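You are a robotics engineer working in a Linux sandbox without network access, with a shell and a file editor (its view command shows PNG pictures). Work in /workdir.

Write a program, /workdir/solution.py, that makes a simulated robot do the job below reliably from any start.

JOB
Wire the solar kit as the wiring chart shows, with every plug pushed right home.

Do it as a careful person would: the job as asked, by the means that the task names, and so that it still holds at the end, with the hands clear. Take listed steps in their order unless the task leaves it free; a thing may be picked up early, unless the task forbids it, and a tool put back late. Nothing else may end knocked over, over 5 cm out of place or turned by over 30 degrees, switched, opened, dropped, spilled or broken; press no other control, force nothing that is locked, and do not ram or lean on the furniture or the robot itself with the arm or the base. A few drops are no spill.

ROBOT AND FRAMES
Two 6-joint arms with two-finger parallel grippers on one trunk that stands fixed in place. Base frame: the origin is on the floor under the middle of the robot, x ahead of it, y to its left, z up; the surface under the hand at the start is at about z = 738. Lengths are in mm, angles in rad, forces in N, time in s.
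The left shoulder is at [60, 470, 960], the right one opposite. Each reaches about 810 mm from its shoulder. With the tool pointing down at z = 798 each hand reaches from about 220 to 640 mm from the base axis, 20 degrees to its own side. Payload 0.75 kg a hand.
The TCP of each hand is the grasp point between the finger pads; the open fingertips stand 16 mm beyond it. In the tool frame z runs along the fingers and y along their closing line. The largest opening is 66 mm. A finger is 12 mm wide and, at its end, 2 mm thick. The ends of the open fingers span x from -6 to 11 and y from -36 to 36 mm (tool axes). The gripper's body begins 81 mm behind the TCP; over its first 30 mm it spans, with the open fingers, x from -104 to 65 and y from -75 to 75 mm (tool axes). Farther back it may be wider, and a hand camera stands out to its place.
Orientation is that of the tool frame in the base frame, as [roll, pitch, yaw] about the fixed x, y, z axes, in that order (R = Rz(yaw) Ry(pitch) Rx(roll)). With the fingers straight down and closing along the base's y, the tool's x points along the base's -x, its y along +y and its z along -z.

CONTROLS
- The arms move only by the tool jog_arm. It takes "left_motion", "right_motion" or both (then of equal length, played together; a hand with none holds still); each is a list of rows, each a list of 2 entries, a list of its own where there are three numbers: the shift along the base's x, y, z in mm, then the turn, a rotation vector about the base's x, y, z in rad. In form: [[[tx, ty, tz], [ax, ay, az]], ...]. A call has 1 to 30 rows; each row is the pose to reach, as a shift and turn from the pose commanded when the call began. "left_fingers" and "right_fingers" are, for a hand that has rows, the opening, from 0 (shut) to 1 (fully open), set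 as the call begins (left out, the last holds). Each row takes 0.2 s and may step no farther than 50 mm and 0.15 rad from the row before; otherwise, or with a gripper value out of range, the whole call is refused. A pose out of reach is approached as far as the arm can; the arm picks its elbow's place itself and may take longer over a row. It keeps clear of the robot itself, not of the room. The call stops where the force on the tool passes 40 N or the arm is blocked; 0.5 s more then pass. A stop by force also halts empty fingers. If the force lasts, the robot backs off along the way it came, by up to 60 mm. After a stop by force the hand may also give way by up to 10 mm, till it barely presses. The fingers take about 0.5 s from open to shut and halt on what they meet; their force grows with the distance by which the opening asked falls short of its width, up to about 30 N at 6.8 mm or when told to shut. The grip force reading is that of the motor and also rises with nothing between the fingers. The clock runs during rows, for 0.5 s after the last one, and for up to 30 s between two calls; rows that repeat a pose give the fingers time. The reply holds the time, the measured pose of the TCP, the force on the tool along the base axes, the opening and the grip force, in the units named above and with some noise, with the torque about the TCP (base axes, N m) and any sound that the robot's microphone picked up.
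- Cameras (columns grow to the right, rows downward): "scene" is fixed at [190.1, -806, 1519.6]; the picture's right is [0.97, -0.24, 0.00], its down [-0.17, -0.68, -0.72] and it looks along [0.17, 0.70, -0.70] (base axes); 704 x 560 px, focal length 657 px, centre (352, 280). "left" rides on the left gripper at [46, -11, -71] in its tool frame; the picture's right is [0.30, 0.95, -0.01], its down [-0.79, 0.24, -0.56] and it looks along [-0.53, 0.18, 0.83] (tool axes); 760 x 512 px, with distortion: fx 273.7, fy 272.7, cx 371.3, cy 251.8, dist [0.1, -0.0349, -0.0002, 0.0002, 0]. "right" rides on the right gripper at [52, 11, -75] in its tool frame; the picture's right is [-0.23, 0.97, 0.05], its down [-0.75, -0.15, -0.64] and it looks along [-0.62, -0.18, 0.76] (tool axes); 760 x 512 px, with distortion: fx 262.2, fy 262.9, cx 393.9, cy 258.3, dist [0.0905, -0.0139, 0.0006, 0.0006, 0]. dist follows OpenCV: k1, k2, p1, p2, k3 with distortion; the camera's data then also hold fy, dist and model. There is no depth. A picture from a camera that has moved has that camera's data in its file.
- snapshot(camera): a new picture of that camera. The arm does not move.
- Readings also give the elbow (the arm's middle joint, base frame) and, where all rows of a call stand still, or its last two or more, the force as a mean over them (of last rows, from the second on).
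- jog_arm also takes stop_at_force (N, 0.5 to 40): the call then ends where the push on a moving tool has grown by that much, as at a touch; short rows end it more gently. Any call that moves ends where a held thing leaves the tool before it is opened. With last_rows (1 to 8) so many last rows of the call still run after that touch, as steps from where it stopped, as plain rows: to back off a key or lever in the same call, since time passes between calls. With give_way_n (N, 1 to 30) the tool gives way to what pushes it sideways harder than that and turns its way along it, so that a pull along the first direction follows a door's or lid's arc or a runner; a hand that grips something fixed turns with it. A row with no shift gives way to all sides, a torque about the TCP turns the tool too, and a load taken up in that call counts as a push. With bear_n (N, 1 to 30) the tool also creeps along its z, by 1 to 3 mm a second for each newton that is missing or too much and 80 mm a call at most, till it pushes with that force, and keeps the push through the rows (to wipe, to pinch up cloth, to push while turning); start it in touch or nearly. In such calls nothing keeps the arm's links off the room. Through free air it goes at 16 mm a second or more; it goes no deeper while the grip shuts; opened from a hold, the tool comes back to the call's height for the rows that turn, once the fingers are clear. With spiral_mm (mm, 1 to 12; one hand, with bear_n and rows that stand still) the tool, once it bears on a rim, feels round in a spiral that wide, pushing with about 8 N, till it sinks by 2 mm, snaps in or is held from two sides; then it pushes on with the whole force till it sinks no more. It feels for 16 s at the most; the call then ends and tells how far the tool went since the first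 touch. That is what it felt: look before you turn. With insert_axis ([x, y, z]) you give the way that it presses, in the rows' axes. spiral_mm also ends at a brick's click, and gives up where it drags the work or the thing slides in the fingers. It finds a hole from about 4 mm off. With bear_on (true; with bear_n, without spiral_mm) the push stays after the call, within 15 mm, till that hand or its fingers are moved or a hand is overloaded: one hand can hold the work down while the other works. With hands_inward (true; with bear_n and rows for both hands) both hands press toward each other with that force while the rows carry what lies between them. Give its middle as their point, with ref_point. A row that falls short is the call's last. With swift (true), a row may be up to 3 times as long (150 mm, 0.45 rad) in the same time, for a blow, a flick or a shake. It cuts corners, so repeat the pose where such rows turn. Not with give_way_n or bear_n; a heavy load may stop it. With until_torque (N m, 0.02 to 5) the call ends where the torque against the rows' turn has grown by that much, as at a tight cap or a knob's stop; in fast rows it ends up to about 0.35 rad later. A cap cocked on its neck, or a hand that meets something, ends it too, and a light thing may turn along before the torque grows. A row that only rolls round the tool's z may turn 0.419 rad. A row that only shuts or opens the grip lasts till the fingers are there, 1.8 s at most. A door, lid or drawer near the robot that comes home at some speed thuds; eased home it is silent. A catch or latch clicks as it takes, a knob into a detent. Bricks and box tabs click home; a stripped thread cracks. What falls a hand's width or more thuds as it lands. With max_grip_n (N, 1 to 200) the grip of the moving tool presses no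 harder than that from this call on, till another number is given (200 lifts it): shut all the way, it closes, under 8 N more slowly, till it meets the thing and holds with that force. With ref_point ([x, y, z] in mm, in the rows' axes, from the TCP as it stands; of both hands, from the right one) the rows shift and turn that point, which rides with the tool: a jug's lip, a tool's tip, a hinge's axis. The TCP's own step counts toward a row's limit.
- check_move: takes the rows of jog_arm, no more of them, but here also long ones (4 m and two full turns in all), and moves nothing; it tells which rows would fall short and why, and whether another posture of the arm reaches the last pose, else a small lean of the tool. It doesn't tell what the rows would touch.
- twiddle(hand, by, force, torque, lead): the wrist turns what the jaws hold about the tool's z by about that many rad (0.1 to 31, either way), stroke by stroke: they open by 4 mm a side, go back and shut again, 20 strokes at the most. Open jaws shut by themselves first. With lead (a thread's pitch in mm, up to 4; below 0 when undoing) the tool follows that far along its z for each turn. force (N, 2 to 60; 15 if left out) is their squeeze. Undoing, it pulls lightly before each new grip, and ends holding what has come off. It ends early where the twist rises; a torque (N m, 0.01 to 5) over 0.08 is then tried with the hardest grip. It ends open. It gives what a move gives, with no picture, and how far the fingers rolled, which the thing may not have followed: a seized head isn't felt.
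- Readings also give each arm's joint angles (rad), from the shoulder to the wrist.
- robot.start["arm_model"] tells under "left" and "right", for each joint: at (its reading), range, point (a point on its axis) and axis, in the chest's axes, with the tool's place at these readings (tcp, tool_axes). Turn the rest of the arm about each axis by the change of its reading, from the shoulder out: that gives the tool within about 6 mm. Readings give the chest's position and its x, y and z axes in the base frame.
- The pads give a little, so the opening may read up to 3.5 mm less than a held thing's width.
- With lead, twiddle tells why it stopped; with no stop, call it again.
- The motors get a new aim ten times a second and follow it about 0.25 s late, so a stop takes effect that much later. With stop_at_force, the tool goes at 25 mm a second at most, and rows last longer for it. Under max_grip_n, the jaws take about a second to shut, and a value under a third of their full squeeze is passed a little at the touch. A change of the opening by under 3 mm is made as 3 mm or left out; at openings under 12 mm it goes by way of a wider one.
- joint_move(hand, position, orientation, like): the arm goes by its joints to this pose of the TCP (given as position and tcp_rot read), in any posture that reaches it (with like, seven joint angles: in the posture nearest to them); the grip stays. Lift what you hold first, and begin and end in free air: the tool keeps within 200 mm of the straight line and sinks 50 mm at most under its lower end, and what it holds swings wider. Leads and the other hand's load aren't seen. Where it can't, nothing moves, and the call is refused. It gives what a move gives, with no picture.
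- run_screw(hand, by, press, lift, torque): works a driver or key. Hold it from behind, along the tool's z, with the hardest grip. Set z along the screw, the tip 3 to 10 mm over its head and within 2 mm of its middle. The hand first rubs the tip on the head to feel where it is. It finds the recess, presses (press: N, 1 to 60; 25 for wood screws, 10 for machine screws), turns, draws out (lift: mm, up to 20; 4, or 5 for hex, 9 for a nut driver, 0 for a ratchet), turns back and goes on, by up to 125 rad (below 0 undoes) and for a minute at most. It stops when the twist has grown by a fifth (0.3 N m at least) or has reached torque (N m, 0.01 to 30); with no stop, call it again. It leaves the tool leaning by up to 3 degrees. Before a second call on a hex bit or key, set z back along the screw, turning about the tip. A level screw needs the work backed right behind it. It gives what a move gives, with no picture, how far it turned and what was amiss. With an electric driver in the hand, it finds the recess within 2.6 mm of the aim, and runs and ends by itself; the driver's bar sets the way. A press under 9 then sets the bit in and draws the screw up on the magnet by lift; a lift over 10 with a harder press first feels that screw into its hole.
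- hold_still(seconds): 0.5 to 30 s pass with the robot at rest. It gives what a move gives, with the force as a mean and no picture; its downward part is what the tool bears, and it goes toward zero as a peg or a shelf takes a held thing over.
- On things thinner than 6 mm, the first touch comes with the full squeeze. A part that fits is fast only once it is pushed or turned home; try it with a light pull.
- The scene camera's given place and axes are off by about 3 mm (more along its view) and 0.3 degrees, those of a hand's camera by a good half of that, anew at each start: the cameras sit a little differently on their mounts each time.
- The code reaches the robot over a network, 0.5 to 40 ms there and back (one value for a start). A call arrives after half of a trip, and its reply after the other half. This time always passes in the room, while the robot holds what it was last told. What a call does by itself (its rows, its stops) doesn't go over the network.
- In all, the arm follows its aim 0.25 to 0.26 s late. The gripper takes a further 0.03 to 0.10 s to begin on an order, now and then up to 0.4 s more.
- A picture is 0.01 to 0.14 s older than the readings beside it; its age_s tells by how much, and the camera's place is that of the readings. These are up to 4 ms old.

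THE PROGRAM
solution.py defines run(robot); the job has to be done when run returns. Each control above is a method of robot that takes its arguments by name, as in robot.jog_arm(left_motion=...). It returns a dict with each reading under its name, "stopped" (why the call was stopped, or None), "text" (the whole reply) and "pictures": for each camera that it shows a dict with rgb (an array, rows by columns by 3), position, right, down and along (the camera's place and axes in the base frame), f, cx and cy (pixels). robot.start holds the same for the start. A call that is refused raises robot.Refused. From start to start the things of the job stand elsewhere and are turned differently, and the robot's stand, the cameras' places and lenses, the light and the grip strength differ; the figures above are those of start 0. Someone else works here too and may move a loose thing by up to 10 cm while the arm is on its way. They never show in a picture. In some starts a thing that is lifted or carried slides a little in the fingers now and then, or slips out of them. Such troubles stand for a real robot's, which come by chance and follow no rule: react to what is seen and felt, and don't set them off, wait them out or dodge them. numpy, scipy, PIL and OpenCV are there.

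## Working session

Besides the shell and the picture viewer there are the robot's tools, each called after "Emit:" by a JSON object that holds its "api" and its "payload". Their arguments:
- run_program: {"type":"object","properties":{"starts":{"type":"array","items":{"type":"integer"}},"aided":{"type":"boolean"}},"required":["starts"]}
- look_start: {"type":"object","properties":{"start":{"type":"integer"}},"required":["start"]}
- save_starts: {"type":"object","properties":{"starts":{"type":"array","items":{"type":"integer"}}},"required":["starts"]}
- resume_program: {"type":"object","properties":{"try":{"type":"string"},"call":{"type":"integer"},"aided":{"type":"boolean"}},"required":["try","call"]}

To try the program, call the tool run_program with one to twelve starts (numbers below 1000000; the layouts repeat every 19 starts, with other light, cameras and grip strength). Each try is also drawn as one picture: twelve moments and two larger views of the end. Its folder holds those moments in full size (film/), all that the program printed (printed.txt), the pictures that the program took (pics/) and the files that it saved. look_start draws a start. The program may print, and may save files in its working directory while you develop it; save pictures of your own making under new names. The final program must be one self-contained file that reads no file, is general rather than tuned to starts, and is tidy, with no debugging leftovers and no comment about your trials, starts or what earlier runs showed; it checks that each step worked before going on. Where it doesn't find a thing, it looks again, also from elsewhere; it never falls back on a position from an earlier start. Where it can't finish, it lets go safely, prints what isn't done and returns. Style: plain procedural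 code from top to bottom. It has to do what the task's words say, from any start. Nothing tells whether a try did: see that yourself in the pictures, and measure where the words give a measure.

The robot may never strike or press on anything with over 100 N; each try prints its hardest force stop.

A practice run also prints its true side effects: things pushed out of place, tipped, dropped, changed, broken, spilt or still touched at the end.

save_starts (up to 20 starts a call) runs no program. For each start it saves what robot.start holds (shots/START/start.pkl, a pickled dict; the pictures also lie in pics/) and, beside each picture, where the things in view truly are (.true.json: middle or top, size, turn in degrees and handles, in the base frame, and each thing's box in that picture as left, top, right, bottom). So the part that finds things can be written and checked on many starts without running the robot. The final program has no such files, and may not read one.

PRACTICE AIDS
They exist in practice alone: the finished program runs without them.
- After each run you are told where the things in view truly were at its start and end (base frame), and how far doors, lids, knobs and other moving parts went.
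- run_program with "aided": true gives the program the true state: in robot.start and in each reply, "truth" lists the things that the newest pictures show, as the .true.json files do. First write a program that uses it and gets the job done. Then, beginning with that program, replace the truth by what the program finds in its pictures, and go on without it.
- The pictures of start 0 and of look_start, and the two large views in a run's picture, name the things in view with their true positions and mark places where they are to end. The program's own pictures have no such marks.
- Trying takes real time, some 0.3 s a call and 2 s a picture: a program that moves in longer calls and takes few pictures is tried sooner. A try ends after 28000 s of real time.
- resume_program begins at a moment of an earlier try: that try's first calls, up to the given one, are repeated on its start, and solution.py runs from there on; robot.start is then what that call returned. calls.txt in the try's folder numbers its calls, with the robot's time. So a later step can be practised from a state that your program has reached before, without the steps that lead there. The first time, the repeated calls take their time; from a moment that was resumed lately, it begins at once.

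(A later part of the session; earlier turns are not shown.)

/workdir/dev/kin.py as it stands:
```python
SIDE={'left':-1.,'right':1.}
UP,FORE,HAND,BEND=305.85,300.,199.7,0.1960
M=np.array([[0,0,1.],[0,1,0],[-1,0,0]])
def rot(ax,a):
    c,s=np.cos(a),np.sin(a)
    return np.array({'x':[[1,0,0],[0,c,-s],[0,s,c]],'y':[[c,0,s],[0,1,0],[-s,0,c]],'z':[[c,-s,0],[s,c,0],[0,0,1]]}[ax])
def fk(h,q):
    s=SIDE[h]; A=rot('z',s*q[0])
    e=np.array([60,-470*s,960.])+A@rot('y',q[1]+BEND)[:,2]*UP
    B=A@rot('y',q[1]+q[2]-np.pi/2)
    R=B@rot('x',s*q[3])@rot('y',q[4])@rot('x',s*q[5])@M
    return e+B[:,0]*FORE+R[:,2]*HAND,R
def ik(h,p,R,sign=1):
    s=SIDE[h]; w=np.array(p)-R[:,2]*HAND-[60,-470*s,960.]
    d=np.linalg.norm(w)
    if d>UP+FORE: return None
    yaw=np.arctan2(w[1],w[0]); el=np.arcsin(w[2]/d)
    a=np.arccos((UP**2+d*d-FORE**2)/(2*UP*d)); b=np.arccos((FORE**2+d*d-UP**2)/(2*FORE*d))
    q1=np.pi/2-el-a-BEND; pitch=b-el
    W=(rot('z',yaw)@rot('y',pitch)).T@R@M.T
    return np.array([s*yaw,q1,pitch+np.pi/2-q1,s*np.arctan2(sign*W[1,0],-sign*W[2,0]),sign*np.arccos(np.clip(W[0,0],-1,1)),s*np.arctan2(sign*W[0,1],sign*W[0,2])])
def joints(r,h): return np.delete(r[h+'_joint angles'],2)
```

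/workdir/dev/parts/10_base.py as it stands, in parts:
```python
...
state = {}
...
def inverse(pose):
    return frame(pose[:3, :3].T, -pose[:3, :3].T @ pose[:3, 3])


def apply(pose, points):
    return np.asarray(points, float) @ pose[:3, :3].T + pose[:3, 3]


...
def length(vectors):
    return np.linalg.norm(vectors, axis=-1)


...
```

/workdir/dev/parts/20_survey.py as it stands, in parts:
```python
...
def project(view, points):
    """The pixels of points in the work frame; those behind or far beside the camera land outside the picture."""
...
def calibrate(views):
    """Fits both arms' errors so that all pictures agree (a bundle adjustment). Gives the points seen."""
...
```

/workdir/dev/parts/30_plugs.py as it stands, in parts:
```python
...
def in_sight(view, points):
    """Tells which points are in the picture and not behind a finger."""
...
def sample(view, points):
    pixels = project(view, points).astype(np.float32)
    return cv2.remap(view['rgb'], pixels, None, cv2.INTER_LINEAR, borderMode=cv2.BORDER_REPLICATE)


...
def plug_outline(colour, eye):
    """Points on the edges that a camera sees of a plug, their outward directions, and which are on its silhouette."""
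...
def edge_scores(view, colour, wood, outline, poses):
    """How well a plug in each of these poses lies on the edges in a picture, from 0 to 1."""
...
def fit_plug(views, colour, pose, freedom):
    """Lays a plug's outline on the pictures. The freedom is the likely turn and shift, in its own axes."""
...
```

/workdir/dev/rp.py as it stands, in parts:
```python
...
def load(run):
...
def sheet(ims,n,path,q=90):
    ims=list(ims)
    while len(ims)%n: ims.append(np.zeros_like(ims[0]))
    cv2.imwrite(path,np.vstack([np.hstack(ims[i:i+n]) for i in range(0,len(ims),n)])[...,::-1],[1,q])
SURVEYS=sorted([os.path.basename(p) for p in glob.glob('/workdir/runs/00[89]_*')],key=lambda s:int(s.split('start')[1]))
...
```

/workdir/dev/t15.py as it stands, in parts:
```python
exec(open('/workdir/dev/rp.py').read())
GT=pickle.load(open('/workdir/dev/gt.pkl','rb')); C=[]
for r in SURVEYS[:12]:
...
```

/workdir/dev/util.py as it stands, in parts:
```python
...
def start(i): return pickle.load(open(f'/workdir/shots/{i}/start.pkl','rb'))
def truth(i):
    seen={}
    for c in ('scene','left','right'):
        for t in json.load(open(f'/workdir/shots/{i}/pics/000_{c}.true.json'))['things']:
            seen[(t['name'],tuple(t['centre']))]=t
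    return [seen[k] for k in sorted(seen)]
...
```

View /workdir/v/a.jpg

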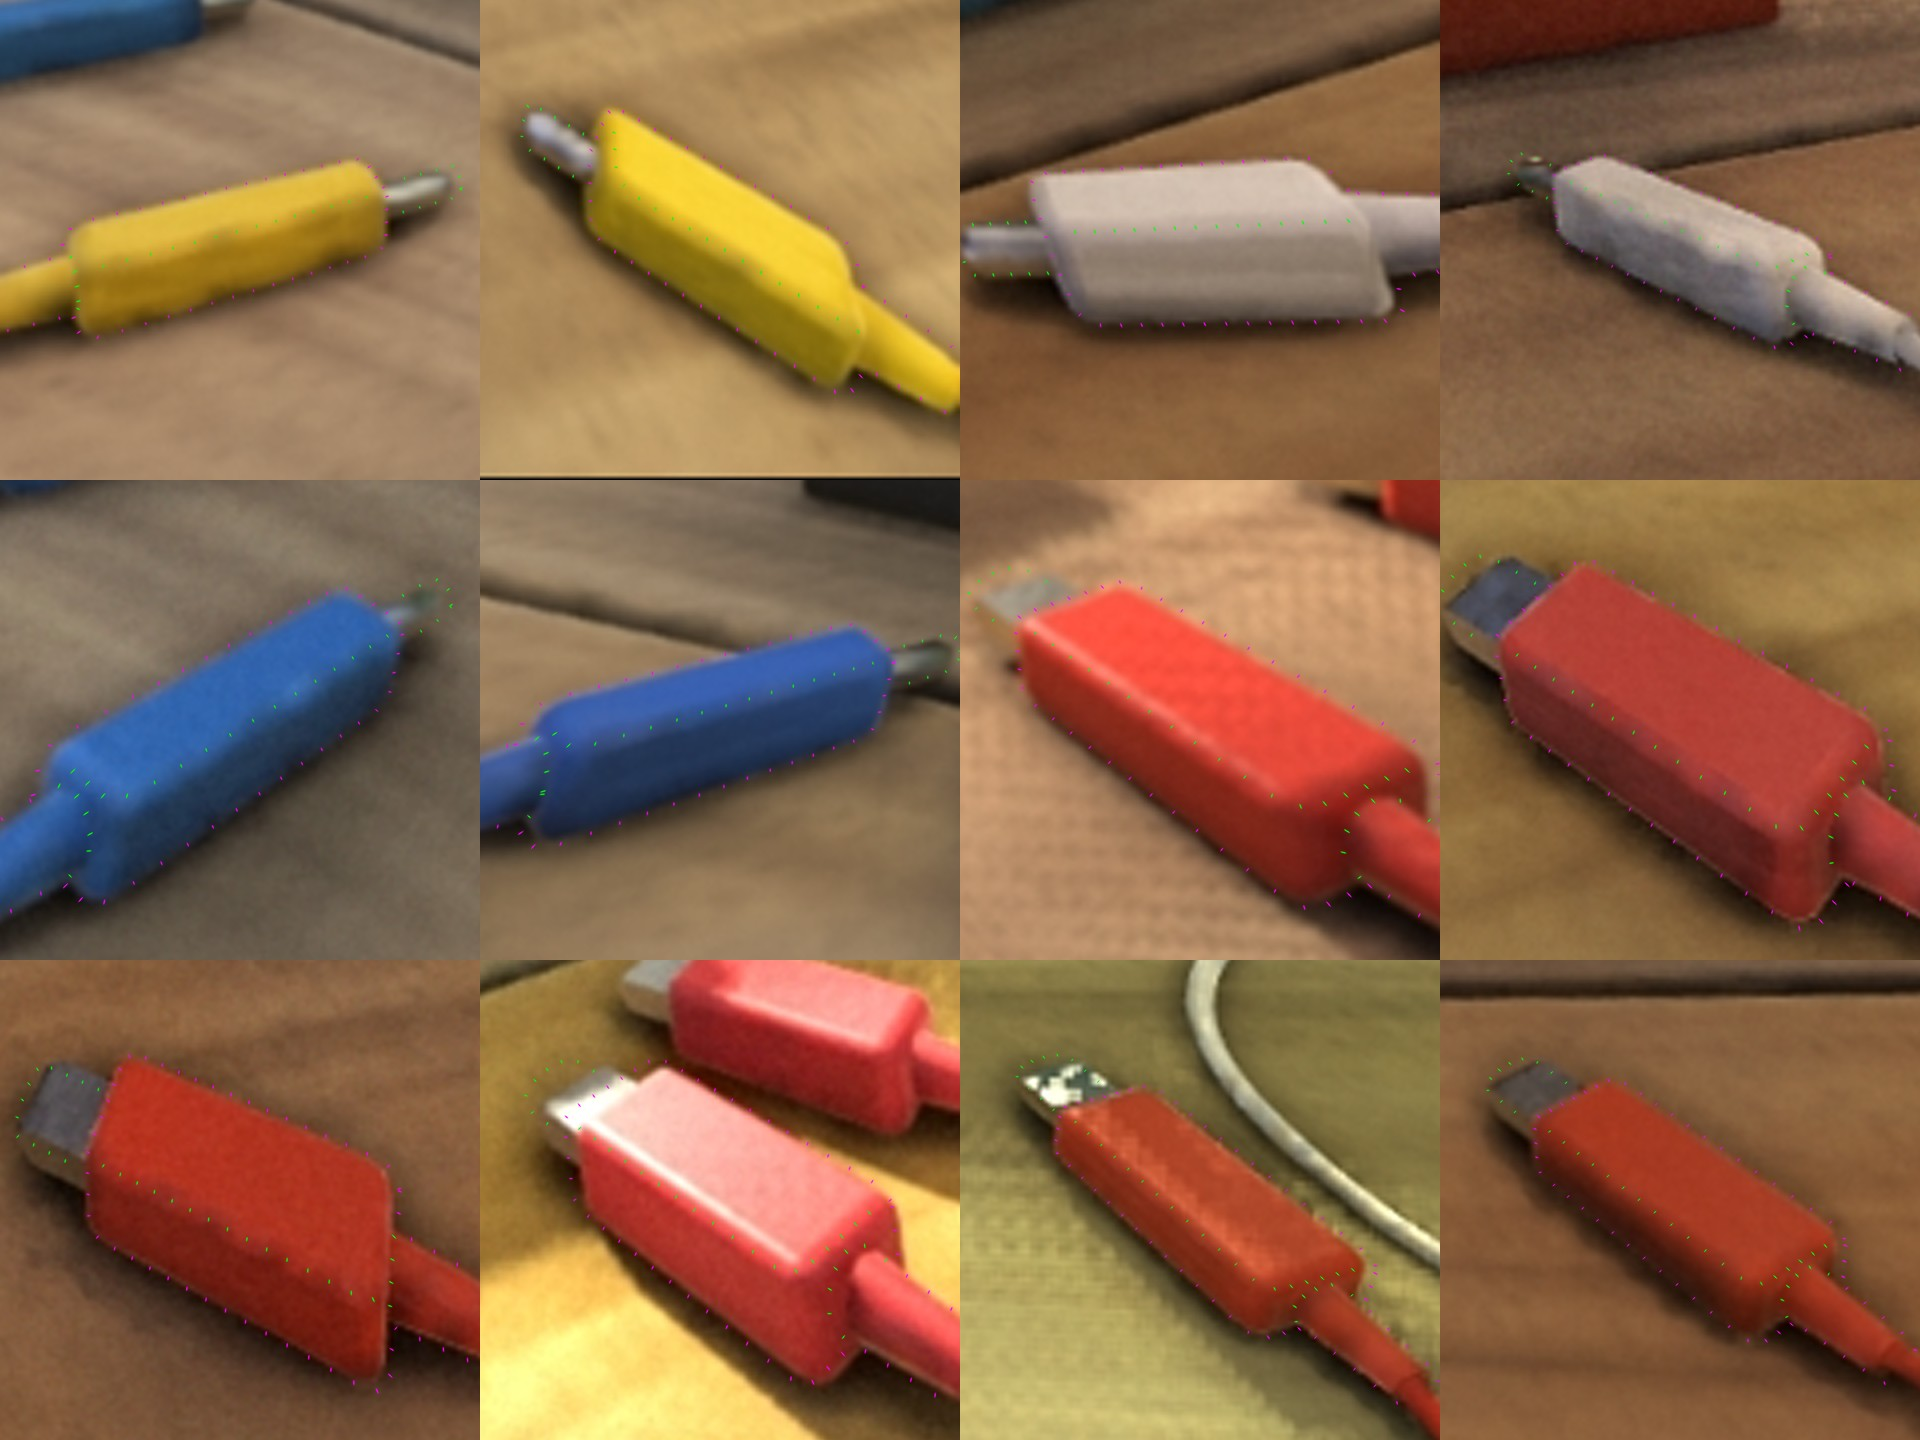

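```bash
cd /workdir; cat > dev/t16.py <<'EOF'
exec(open('/workdir/dev/rp.py').read())
GT=pickle.load(open('/workdir/dev/gt.pkl','rb')); C=[]; red=sys.argv[1]=='red'
for r in SURVEYS[:12]:
    V,T,log=load(r)
    for c,P in GT[r]:
        for v in V:
            if (c=='red')==red and in_sight(v,apply(P,[[-35,0,0],[35,0,0],[0,12,0],[0,-12,0]])).all():
                px=project(v,apply(P,[[-35,0,0],[35,0,0]])); C.append([length(px[0]-px[1]),c,v,P])
C.sort(key=lambda t:-t[0]); C=C[:50]
g=dict(rear=-15,hw=9 if red else 6.5,hh=6,r=2,b1=4,b2=3.2,pw=5.25 if red else 2.75,ph=2.5,tip=25)
def plug_parts(colour):
    angles = np.arange(16) * np.pi / 8
    circle = np.c_[0 * angles, np.cos(angles), np.sin(angles)]
    ball = np.vstack([circle * np.cos(rise) + [np.sin(rise), 0, 0] for rise in np.arange(-4, 5) * np.pi / 8])
    corners = np.mgrid[-1:2:2, -1:2:2, -1:2:2].reshape(3, -1).T
    half = np.array([(15-g['rear'])/2, g['hw'], g['hh']])
    body = (corners[:, None] * (half - g['r']) + g['r'] * ball).reshape(-1, 3)+[(15+g['rear'])/2,0,0]
    boot = np.r_[g['b1'] * circle + [g['rear'], 0, 0], g['b2'] * circle - [25, 0, 0]]
    pin = np.vstack([circle * [0, g['pw'], g['ph']] + [x, 0, 0] for x in (15, g['tip'])])
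    return body, boot, pin, body[body[:, 2] > half[2] - 0.3*g['r']]
def total():
    s=0
    for _,c,v,P in C:
        o=plug_outline(c,apply(inverse(P),v['pose'][:3,3])); wood=np.median(sample(v,P[:3,3]+np.random.default_rng(0).normal(size=(1,99,3))*[30,30,0])[0],0)
        s+=edge_scores(v,c,wood,o,P[None]).sum()/np.sum(.5+.5*o[2])
    return s/len(C)
for it in range(5):
    for t in C: t[3]=fit_plug([t[2]],t[1],t[3],[0,0,.02,.7,.7,0])[1]
    for k in g:
        x0=g[k]; xs=x0+np.linspace(-.6,.6,9); ys=[]
        for g[k] in xs: ys.append(total())
        g[k]=round(float(xs[np.argmax(ndimage.gaussian_filter1d(ys,1))]),2)
    print(g,total())
EOF
python3 dev/t16.py red & python3 dev/t16.py dc; wait
```

```text
{'rear': -15.0, 'hw': 6.5, 'hh': 5.7, 'r': 1.85, 'b1': 3.85, 'b2': 3.05, 'pw': 2.15, 'ph': 1.9, 'tip': 24.4} 0.7874740216113403
{'rear': -15.0, 'hw': 6.5, 'hh': 5.55, 'r': 1.85, 'b1': 3.85, 'b2': 3.05, 'pw': 1.55, 'ph': 1.75, 'tip': 24.1} 0.7970579699943052
{'rear': -15.0, 'hw': 6.5, 'hh': 5.55, 'r': 1.85, 'b1': 3.85, 'b2': 3.05, 'pw': 1.55, 'ph': 1.75, 'tip': 23.95} 0.8016425813173736
{'rear': -15.0, 'hw': 6.5, 'hh': 5.55, 'r': 1.85, 'b1': 3.85, 'b2': 3.05, 'pw': 1.55, 'ph': 1.75, 'tip': 23.95} 0.8034318448399043
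{'rear': -15.0, 'hw': 6.5, 'hh': 5.55, 'r': 1.85, 'b1': 3.85, 'b2': 3.05, 'pw': 1.55, 'ph': 1.75, 'tip': 23.95} 0.8041505608983703
{'rear': -14.85, 'hw': 8.85, 'hh': 5.7, 'r': 2.0, 'b1': 3.85, 'b2': 2.6, 'pw': 5.25, 'ph': 1.9, 'tip': 24.4} 0.7708366323100784
{'rear': -14.85, 'hw': 8.85, 'hh': 5.55, 'r': 2.0, 'b1': 3.85, 'b2': 2.6, 'pw': 5.25, 'ph': 1.3, 'tip': 23.8} 0.7789989218213883
{'rear': -14.85, 'hw': 9.0, 'hh': 5.4, 'r': 2.0, 'b1': 3.85, 'b2': 2.6, 'pw': 5.4, 'ph': 1.15, 'tip': 23.8} 0.7820986506456561
{'rear': -14.85, 'hw': 9.0, 'hh': 5.4, 'r': 2.0, 'b1': 3.85, 'b2': 2.6, 'pw': 5.55, 'ph': 1.0, 'tip': 23.8} 0.7840038467345054
{'rear': -14.85, 'hw': 9.0, 'hh': 5.4, 'r': 2.0, 'b1': 3.85, 'b2': 2.6, 'pw': 5.55, 'ph': 1.0, 'tip': 23.8} 0.7847204239556325
```

Emit:
{"api": "save_starts", "payload": {"starts": [19,20,31,50]}}

```text
shots/19: start.pkl, pics/000_scene.true.json, pics/000_right.true.json, pics/000_left.true.json
shots/20: start.pkl, pics/000_scene.true.json, pics/000_right.true.json, pics/000_left.true.json
shots/31: start.pkl, pics/000_scene.true.json, pics/000_right.true.json, pics/000_left.true.json
shots/50: start.pkl, pics/000_scene.true.json, pics/000_right.true.json, pics/000_left.true.json
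```

```bash
cd /workdir; cat > dev/t17.py <<'EOF'
exec(open('/workdir/dev/util.py').read())
for i in (0,19,1,20,12,31,50): print(i,[(t['name'][0],*map(int,t['centre']),int(t['yaw'])) for t in truth(i) if 'plug' in t['name']])
print([j['range'] for j in start(0)['arm_model']['left']['joints']])
exec(open('/workdir/dev/rp.py').read())
P=[]
for r in SURVEYS[1:7]:
    V,T,log=load(r); p=calibrate(V); p[:,1]-=state['sockets'][0,1]; P.append(p)
P=np.vstack(P); im=np.full((1100,1700,3),255,np.uint8)
for g in range(-1000,201,50): im[:550,int(300-g*1.4)-1]=200; cv2.putText(im,str(g),(int(300-g*1.4),540),0,.35,0)
for z in range(0,351,50): im[int(520-z*1.4)]=200; im[int(1070-z*1.4)]=200
for p in P[(P[:,0]<110)&(P[:,0]>-80)&(P[:,2]<350)]: cv2.circle(im,(int(300-p[1]*1.4),int(520-p[2]*1.4)),1,(255,0,0) if p[0]<-3 else (0,0,255) if p[0]<20 else (0,160,0),-1)
for k,(y,w) in enumerate([(0,90),(-160,45),(-410,110),(-660,60),(-820,70)]):
    for x in (-50,0,50,100): im[560:,int(100+k*330+x*1.4)]=200 if x else 100
    for p in P[(abs(P[:,1]-y)<w)&(P[:,0]<160)&(P[:,0]>-60)&(P[:,2]<350)]: cv2.circle(im,(int(100+k*330+p[0]*1.4),int(1070-p[2]*1.4)),1,(0,0,0),-1)
sheet([im],1,'/workdir/v/a.jpg')
EOF
python3 dev/t17.py
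```

```text
0 [('b', 385, 234, 744, -87), ('b', 394, 278, 744, -96), ('r', 391, -168, 744, -73), ('r', 414, -198, 744, -61), ('w', 451, -357, 744, -105), ('w', 476, -261, 744, -105), ('y', 366, 77, 744, -40), ('y', 409, 4, 744, -39)]
19 [('b', 385, 234, 744, -87), ('b', 394, 279, 744, -96), ('r', 391, -168, 744, -73), ('r', 414, -197, 744, -61), ('w', 451, -357, 744, -105), ('w', 476, -260, 744, -105), ('y', 366, 78, 744, -40), ('y', 409, 4, 744, -39)]
1 [('b', 351, 331, 748, -119), ('b', 373, 411, 748, -130), ('r', 359, -73, 748, -33), ('r', 405, -158, 748, -70), ('w', 502, -384, 748, -103), ('w', 537, -279, 748, -118), ('y', 370, 14, 748, -93), ('y', 392, 124, 748, -111)]
20 [('b', 351, 331, 748, -119), ('b', 373, 411, 748, -130), ('r', 359, -73, 748, -33), ('r', 405, -158, 748, -70), ('w', 502, -384, 748, -104), ('w', 537, -279, 748, -118), ('y', 370, 14, 748, -93), ('y', 392, 124, 748, -111)]
12 [('b', 422, 371, 754, -83), ('b', 465, 350, 754, -63), ('r', 376, -161, 754, -69), ('r', 480, -182, 754, -111), ('w', 419, -415, 754, -108), ('w', 440, -266, 755, -97), ('y', 375, 203, 754, -42), ('y', 449, 103, 754, -91)]
31 [('b', 422, 371, 754, -83), ('b', 465, 350, 754, -63), ('r', 376, -161, 754, -69), ('r', 480, -182, 754, -111), ('w', 419, -415, 754, -108), ('w', 440, -266, 755, -97), ('y', 375, 203, 754, -42), ('y', 449, 103, 754, -91)]
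50 [('b', 422, 371, 754, -83), ('b', 465, 350, 754, -63), ('r', 376, -161, 754, -69), ('r', 480, -182, 754, -111), ('w', 419, -415, 754, -108), ('w', 440, -266, 755, -97), ('y', 375, 203, 754, -42), ('y', 449, 103, 754, -91)]Traceback (most recent call last):
  File "/workdir/dev/t17.py", line 3, in <module>
    print([j['range'] for j in start(0)['arm_model']['left']['joints']])
                               ~~~~~~~~~~~~~~~~~~~~~~~~~~~~~^^^^^^^^^^
KeyError: 'joints'
```

View /workdir/v/a.jpg

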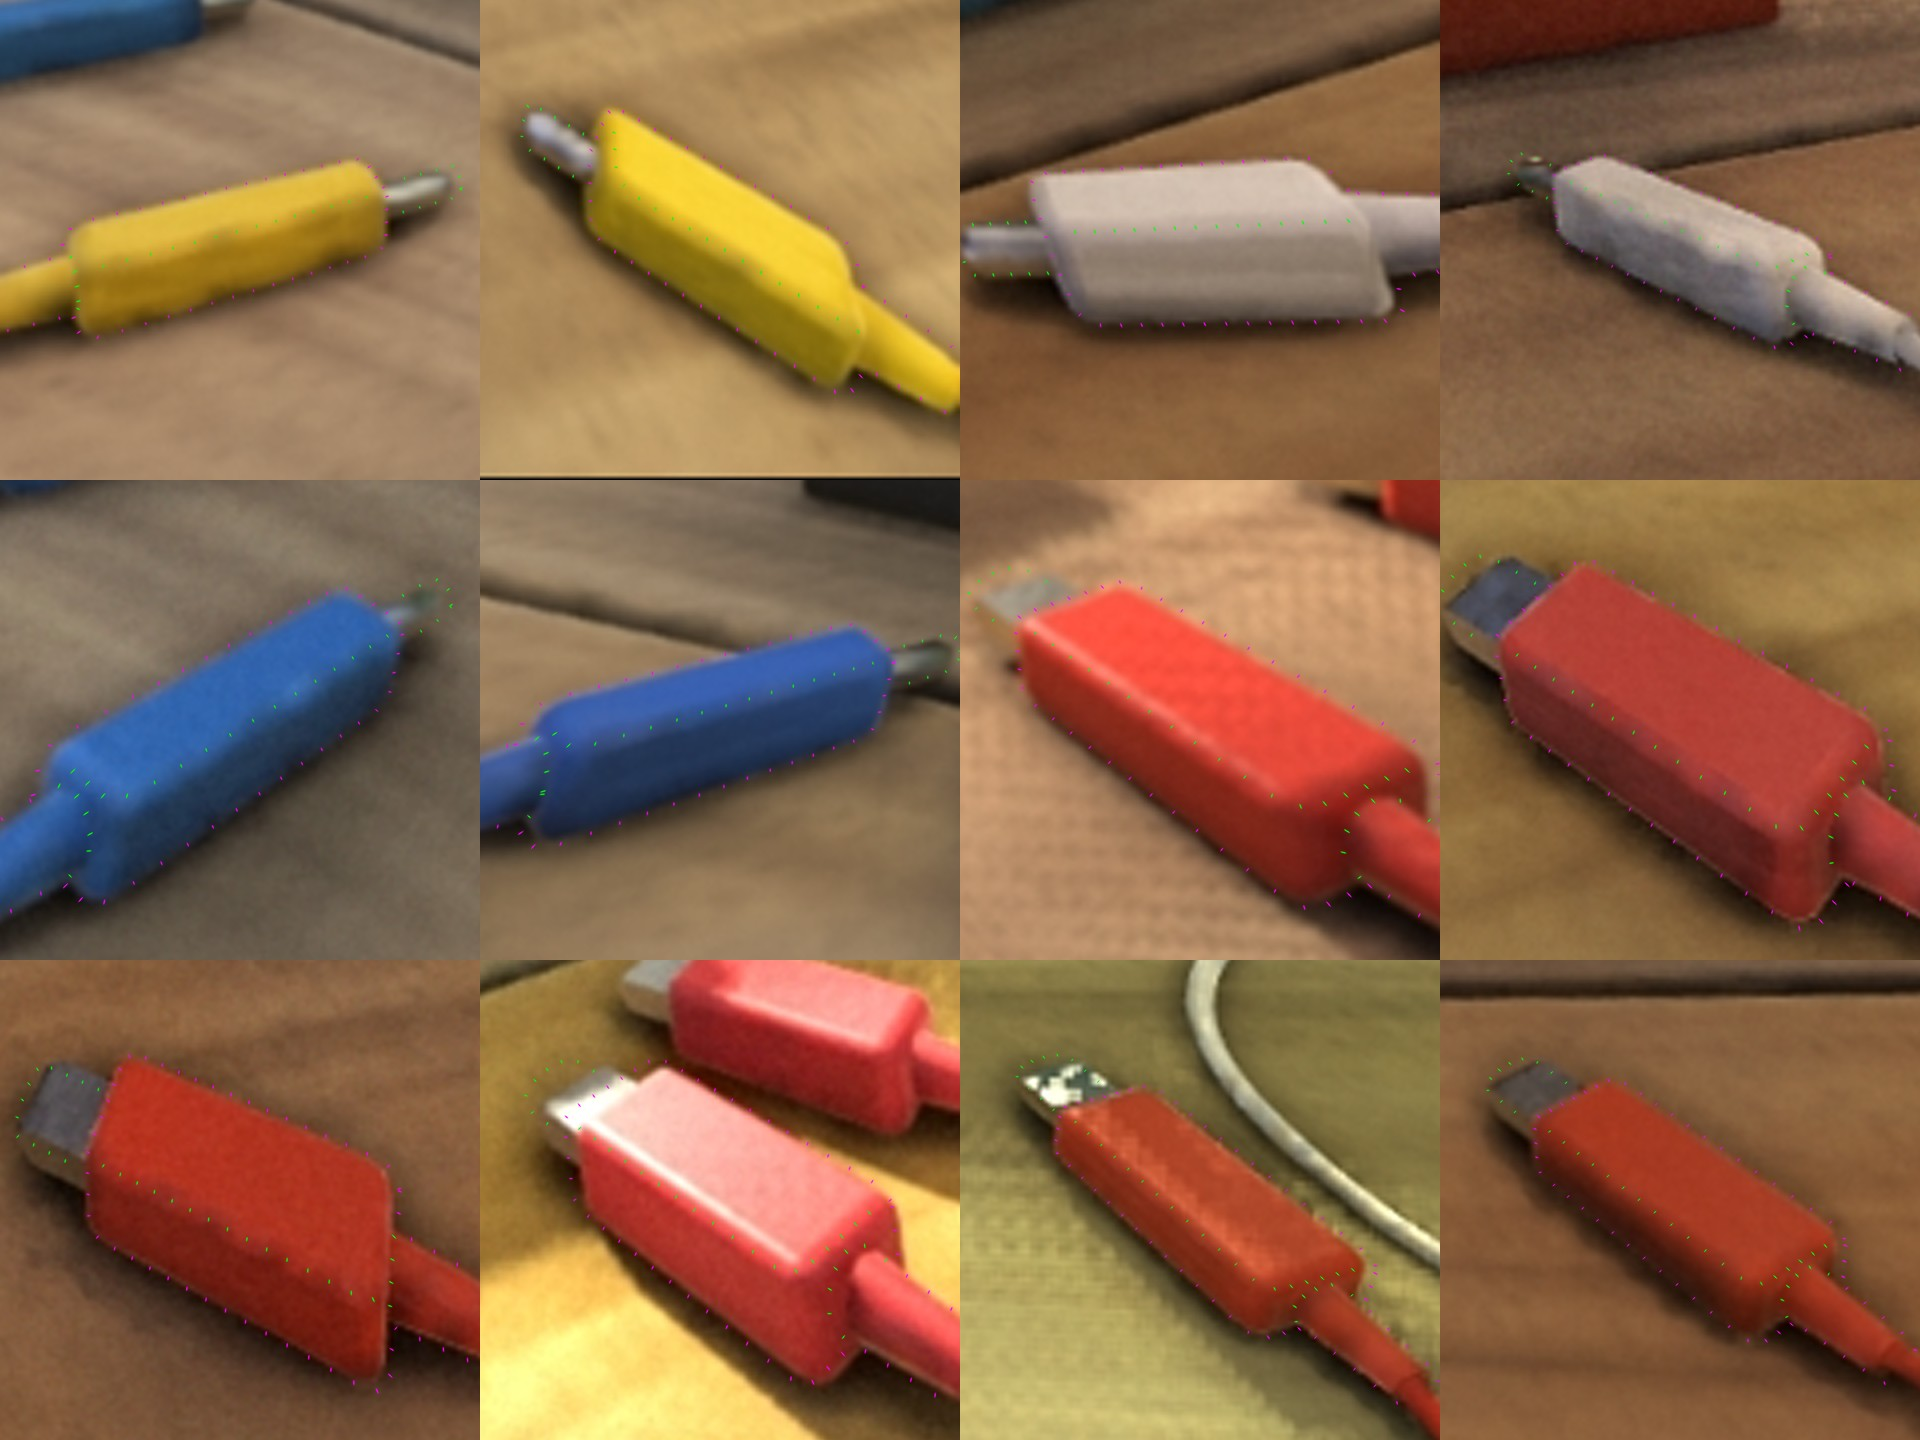

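```bash
cd /workdir; sed -i '2d' dev/t17.py; sed -i "2s/.*/print(start(0)['arm_model']['left']['range'])/" dev/t17.py; rm v/a.jpg; python3 dev/t17.py
```

```text
[[-3.05433, 3.05433], [-1.81514, 1.22173], [0.0, 0.0], [0.03491, 3.10669], [-3.05433, 3.05433], [-1.8326, 2.19911], [-3.05433, 3.05433]]
```

View /workdir/v/a.jpg

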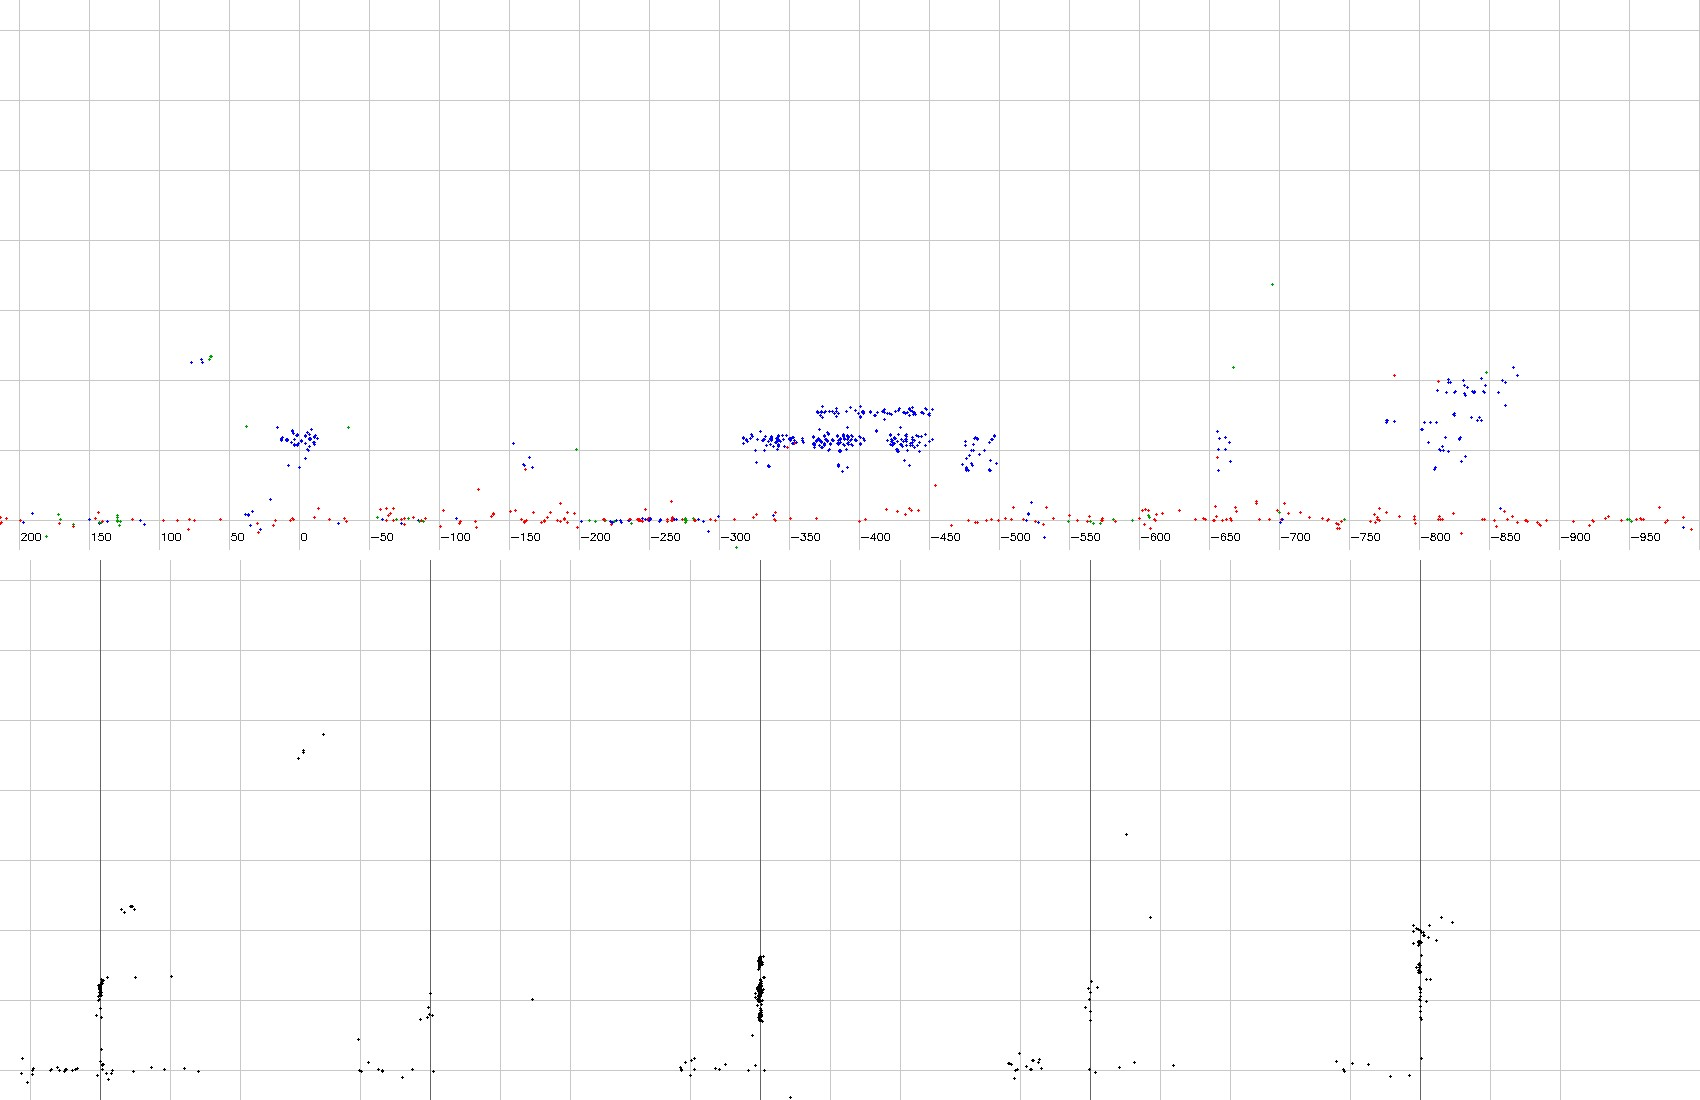

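```bash
cd /workdir; cat > dev/t18.py <<'EOF'
exec(open('/workdir/dev/rp.py').read())
V,T,log=load('009_start3'); S=state['sockets'][:,1]
B=[(0,0,35,35,0,70,70),(0,10,85,85,105,170,70),(0,60,85,85,105,230,130),(1,0,36,36,0,70,72),(1,0,38,38,0,170,72),(2,0,35,185,0,90,130),(6,0,35,35,0,70,70),(6,18,62,62,0,215,55),(7,0,58,58,0,110,50)]
ims=[]
for i in (3,6,7,10,13,14):
    v=V[i]; im=v['rgb'].copy()
    for k,x0,l,r,z0,z1,x1 in B:
        c=np.array([[x,y,z] for x in (x0,x1) for y in (S[k]+l,S[k]-r) for z in (z0,z1)])
        for a in range(8):
            for b in (1,2,4):
                if not a&b:
                    p=project(v,np.linspace(c[a],c[a|b],8))
                    if abs(p).max()<1000: cv2.polylines(im,[p.round().astype(np.int32)],False,(255,0,255),1)
    ims.append(im[::-1,::-1])
sheet(ims,2,'/workdir/v/a.jpg')
EOF
python3 dev/t18.py
```

```text
(no output)
```

View /workdir/v/a.jpg

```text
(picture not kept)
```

```bash
cd /workdir; ls dev/parts runs | tr '\n' ' '; cat dev/parts/15_move.py; grep -h "REFUSED" runs/*/printed.txt | cut -c1-300
```

```text
dev/parts: 10_base.py 15_move.py 20_survey.py 30_plugs.py  runs: 003_start0 004_start0 005_start0 005_start2 005_start9 006_start0 006_start2 007_start0 007_start2 008_start0 008_start10 008_start13 008_start18 008_start2 008_start7 009_start1 009_start11 009_start12 009_start14 009_start16 009_start17 009_start3 009_start4 009_start5 009_start6 009_start8 009_start9 010_start0 011_start0 012_start0 013_start0 014_start0 015_start0 
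def between(start, end, share):
    step = gap(end, start) * share
    return frame(Rotation.from_rotvec(step[:3]).as_matrix() @ start[:3, :3], start[:3, 3] + step[3:])


def bend_now(hand):
    return 1 if joints_now(hand)[4] + state['error'][hand][4] > 0 else -1


def commanded_joints(hand):
    here = joints_now(hand)
    return min((backward(hand, state['command'][hand], bend) for bend in (1, -1)), key=lambda joints: length(joints - here))


def glide(hand, target, speed=120.0, **options):
    """Moves the tool along a straight line, easing in and out, with the command leading each joint by its lag."""
    start = pose_now(hand)
    step = gap(target, start)
    rows = int(min(30, 1 + np.ceil(max(length(step[3:]) / speed, length(step[:3]) / 0.42) / 0.2)))
    joints = joints_for(hand, start)
    lead, commands = commanded_joints(hand) - joints, []
    for share in (1 - np.cos(np.pi * np.arange(1, rows + 1) / rows)) / 2:
        before, joints = joints, joints_for(hand, between(start, target, share))
        lead = np.clip(lead + 30 * (joints - before), *lag_band(joints))
        commands.append(forward(hand, joints + lead))
    return send({hand: commands}, **options)


def settle(hand, target, tolerance=0.5):
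    """Corrects the command till the tool is at the target."""
    for _ in range(8):
        here = pose_now(hand)
        miss = gap(target, here)
        if length(miss[3:]) < tolerance and length(miss[:3]) < 0.02 * tolerance:
            return True
        joints = joints_for(hand, here)
        change = joints_for(hand, target) - joints
        lead = commanded_joints(hand) - joints
        falling, rising = lag_band(joints)
        lead = np.where(change > 0.0003, np.maximum(lead, rising - 0.001), np.where(change < -0.0003, np.minimum(lead, falling + 0.001), lead))
        send({hand: [forward(hand, joints + change + lead)]})
    return False
REFUSED joint_move it found no way there; nothing moved
```

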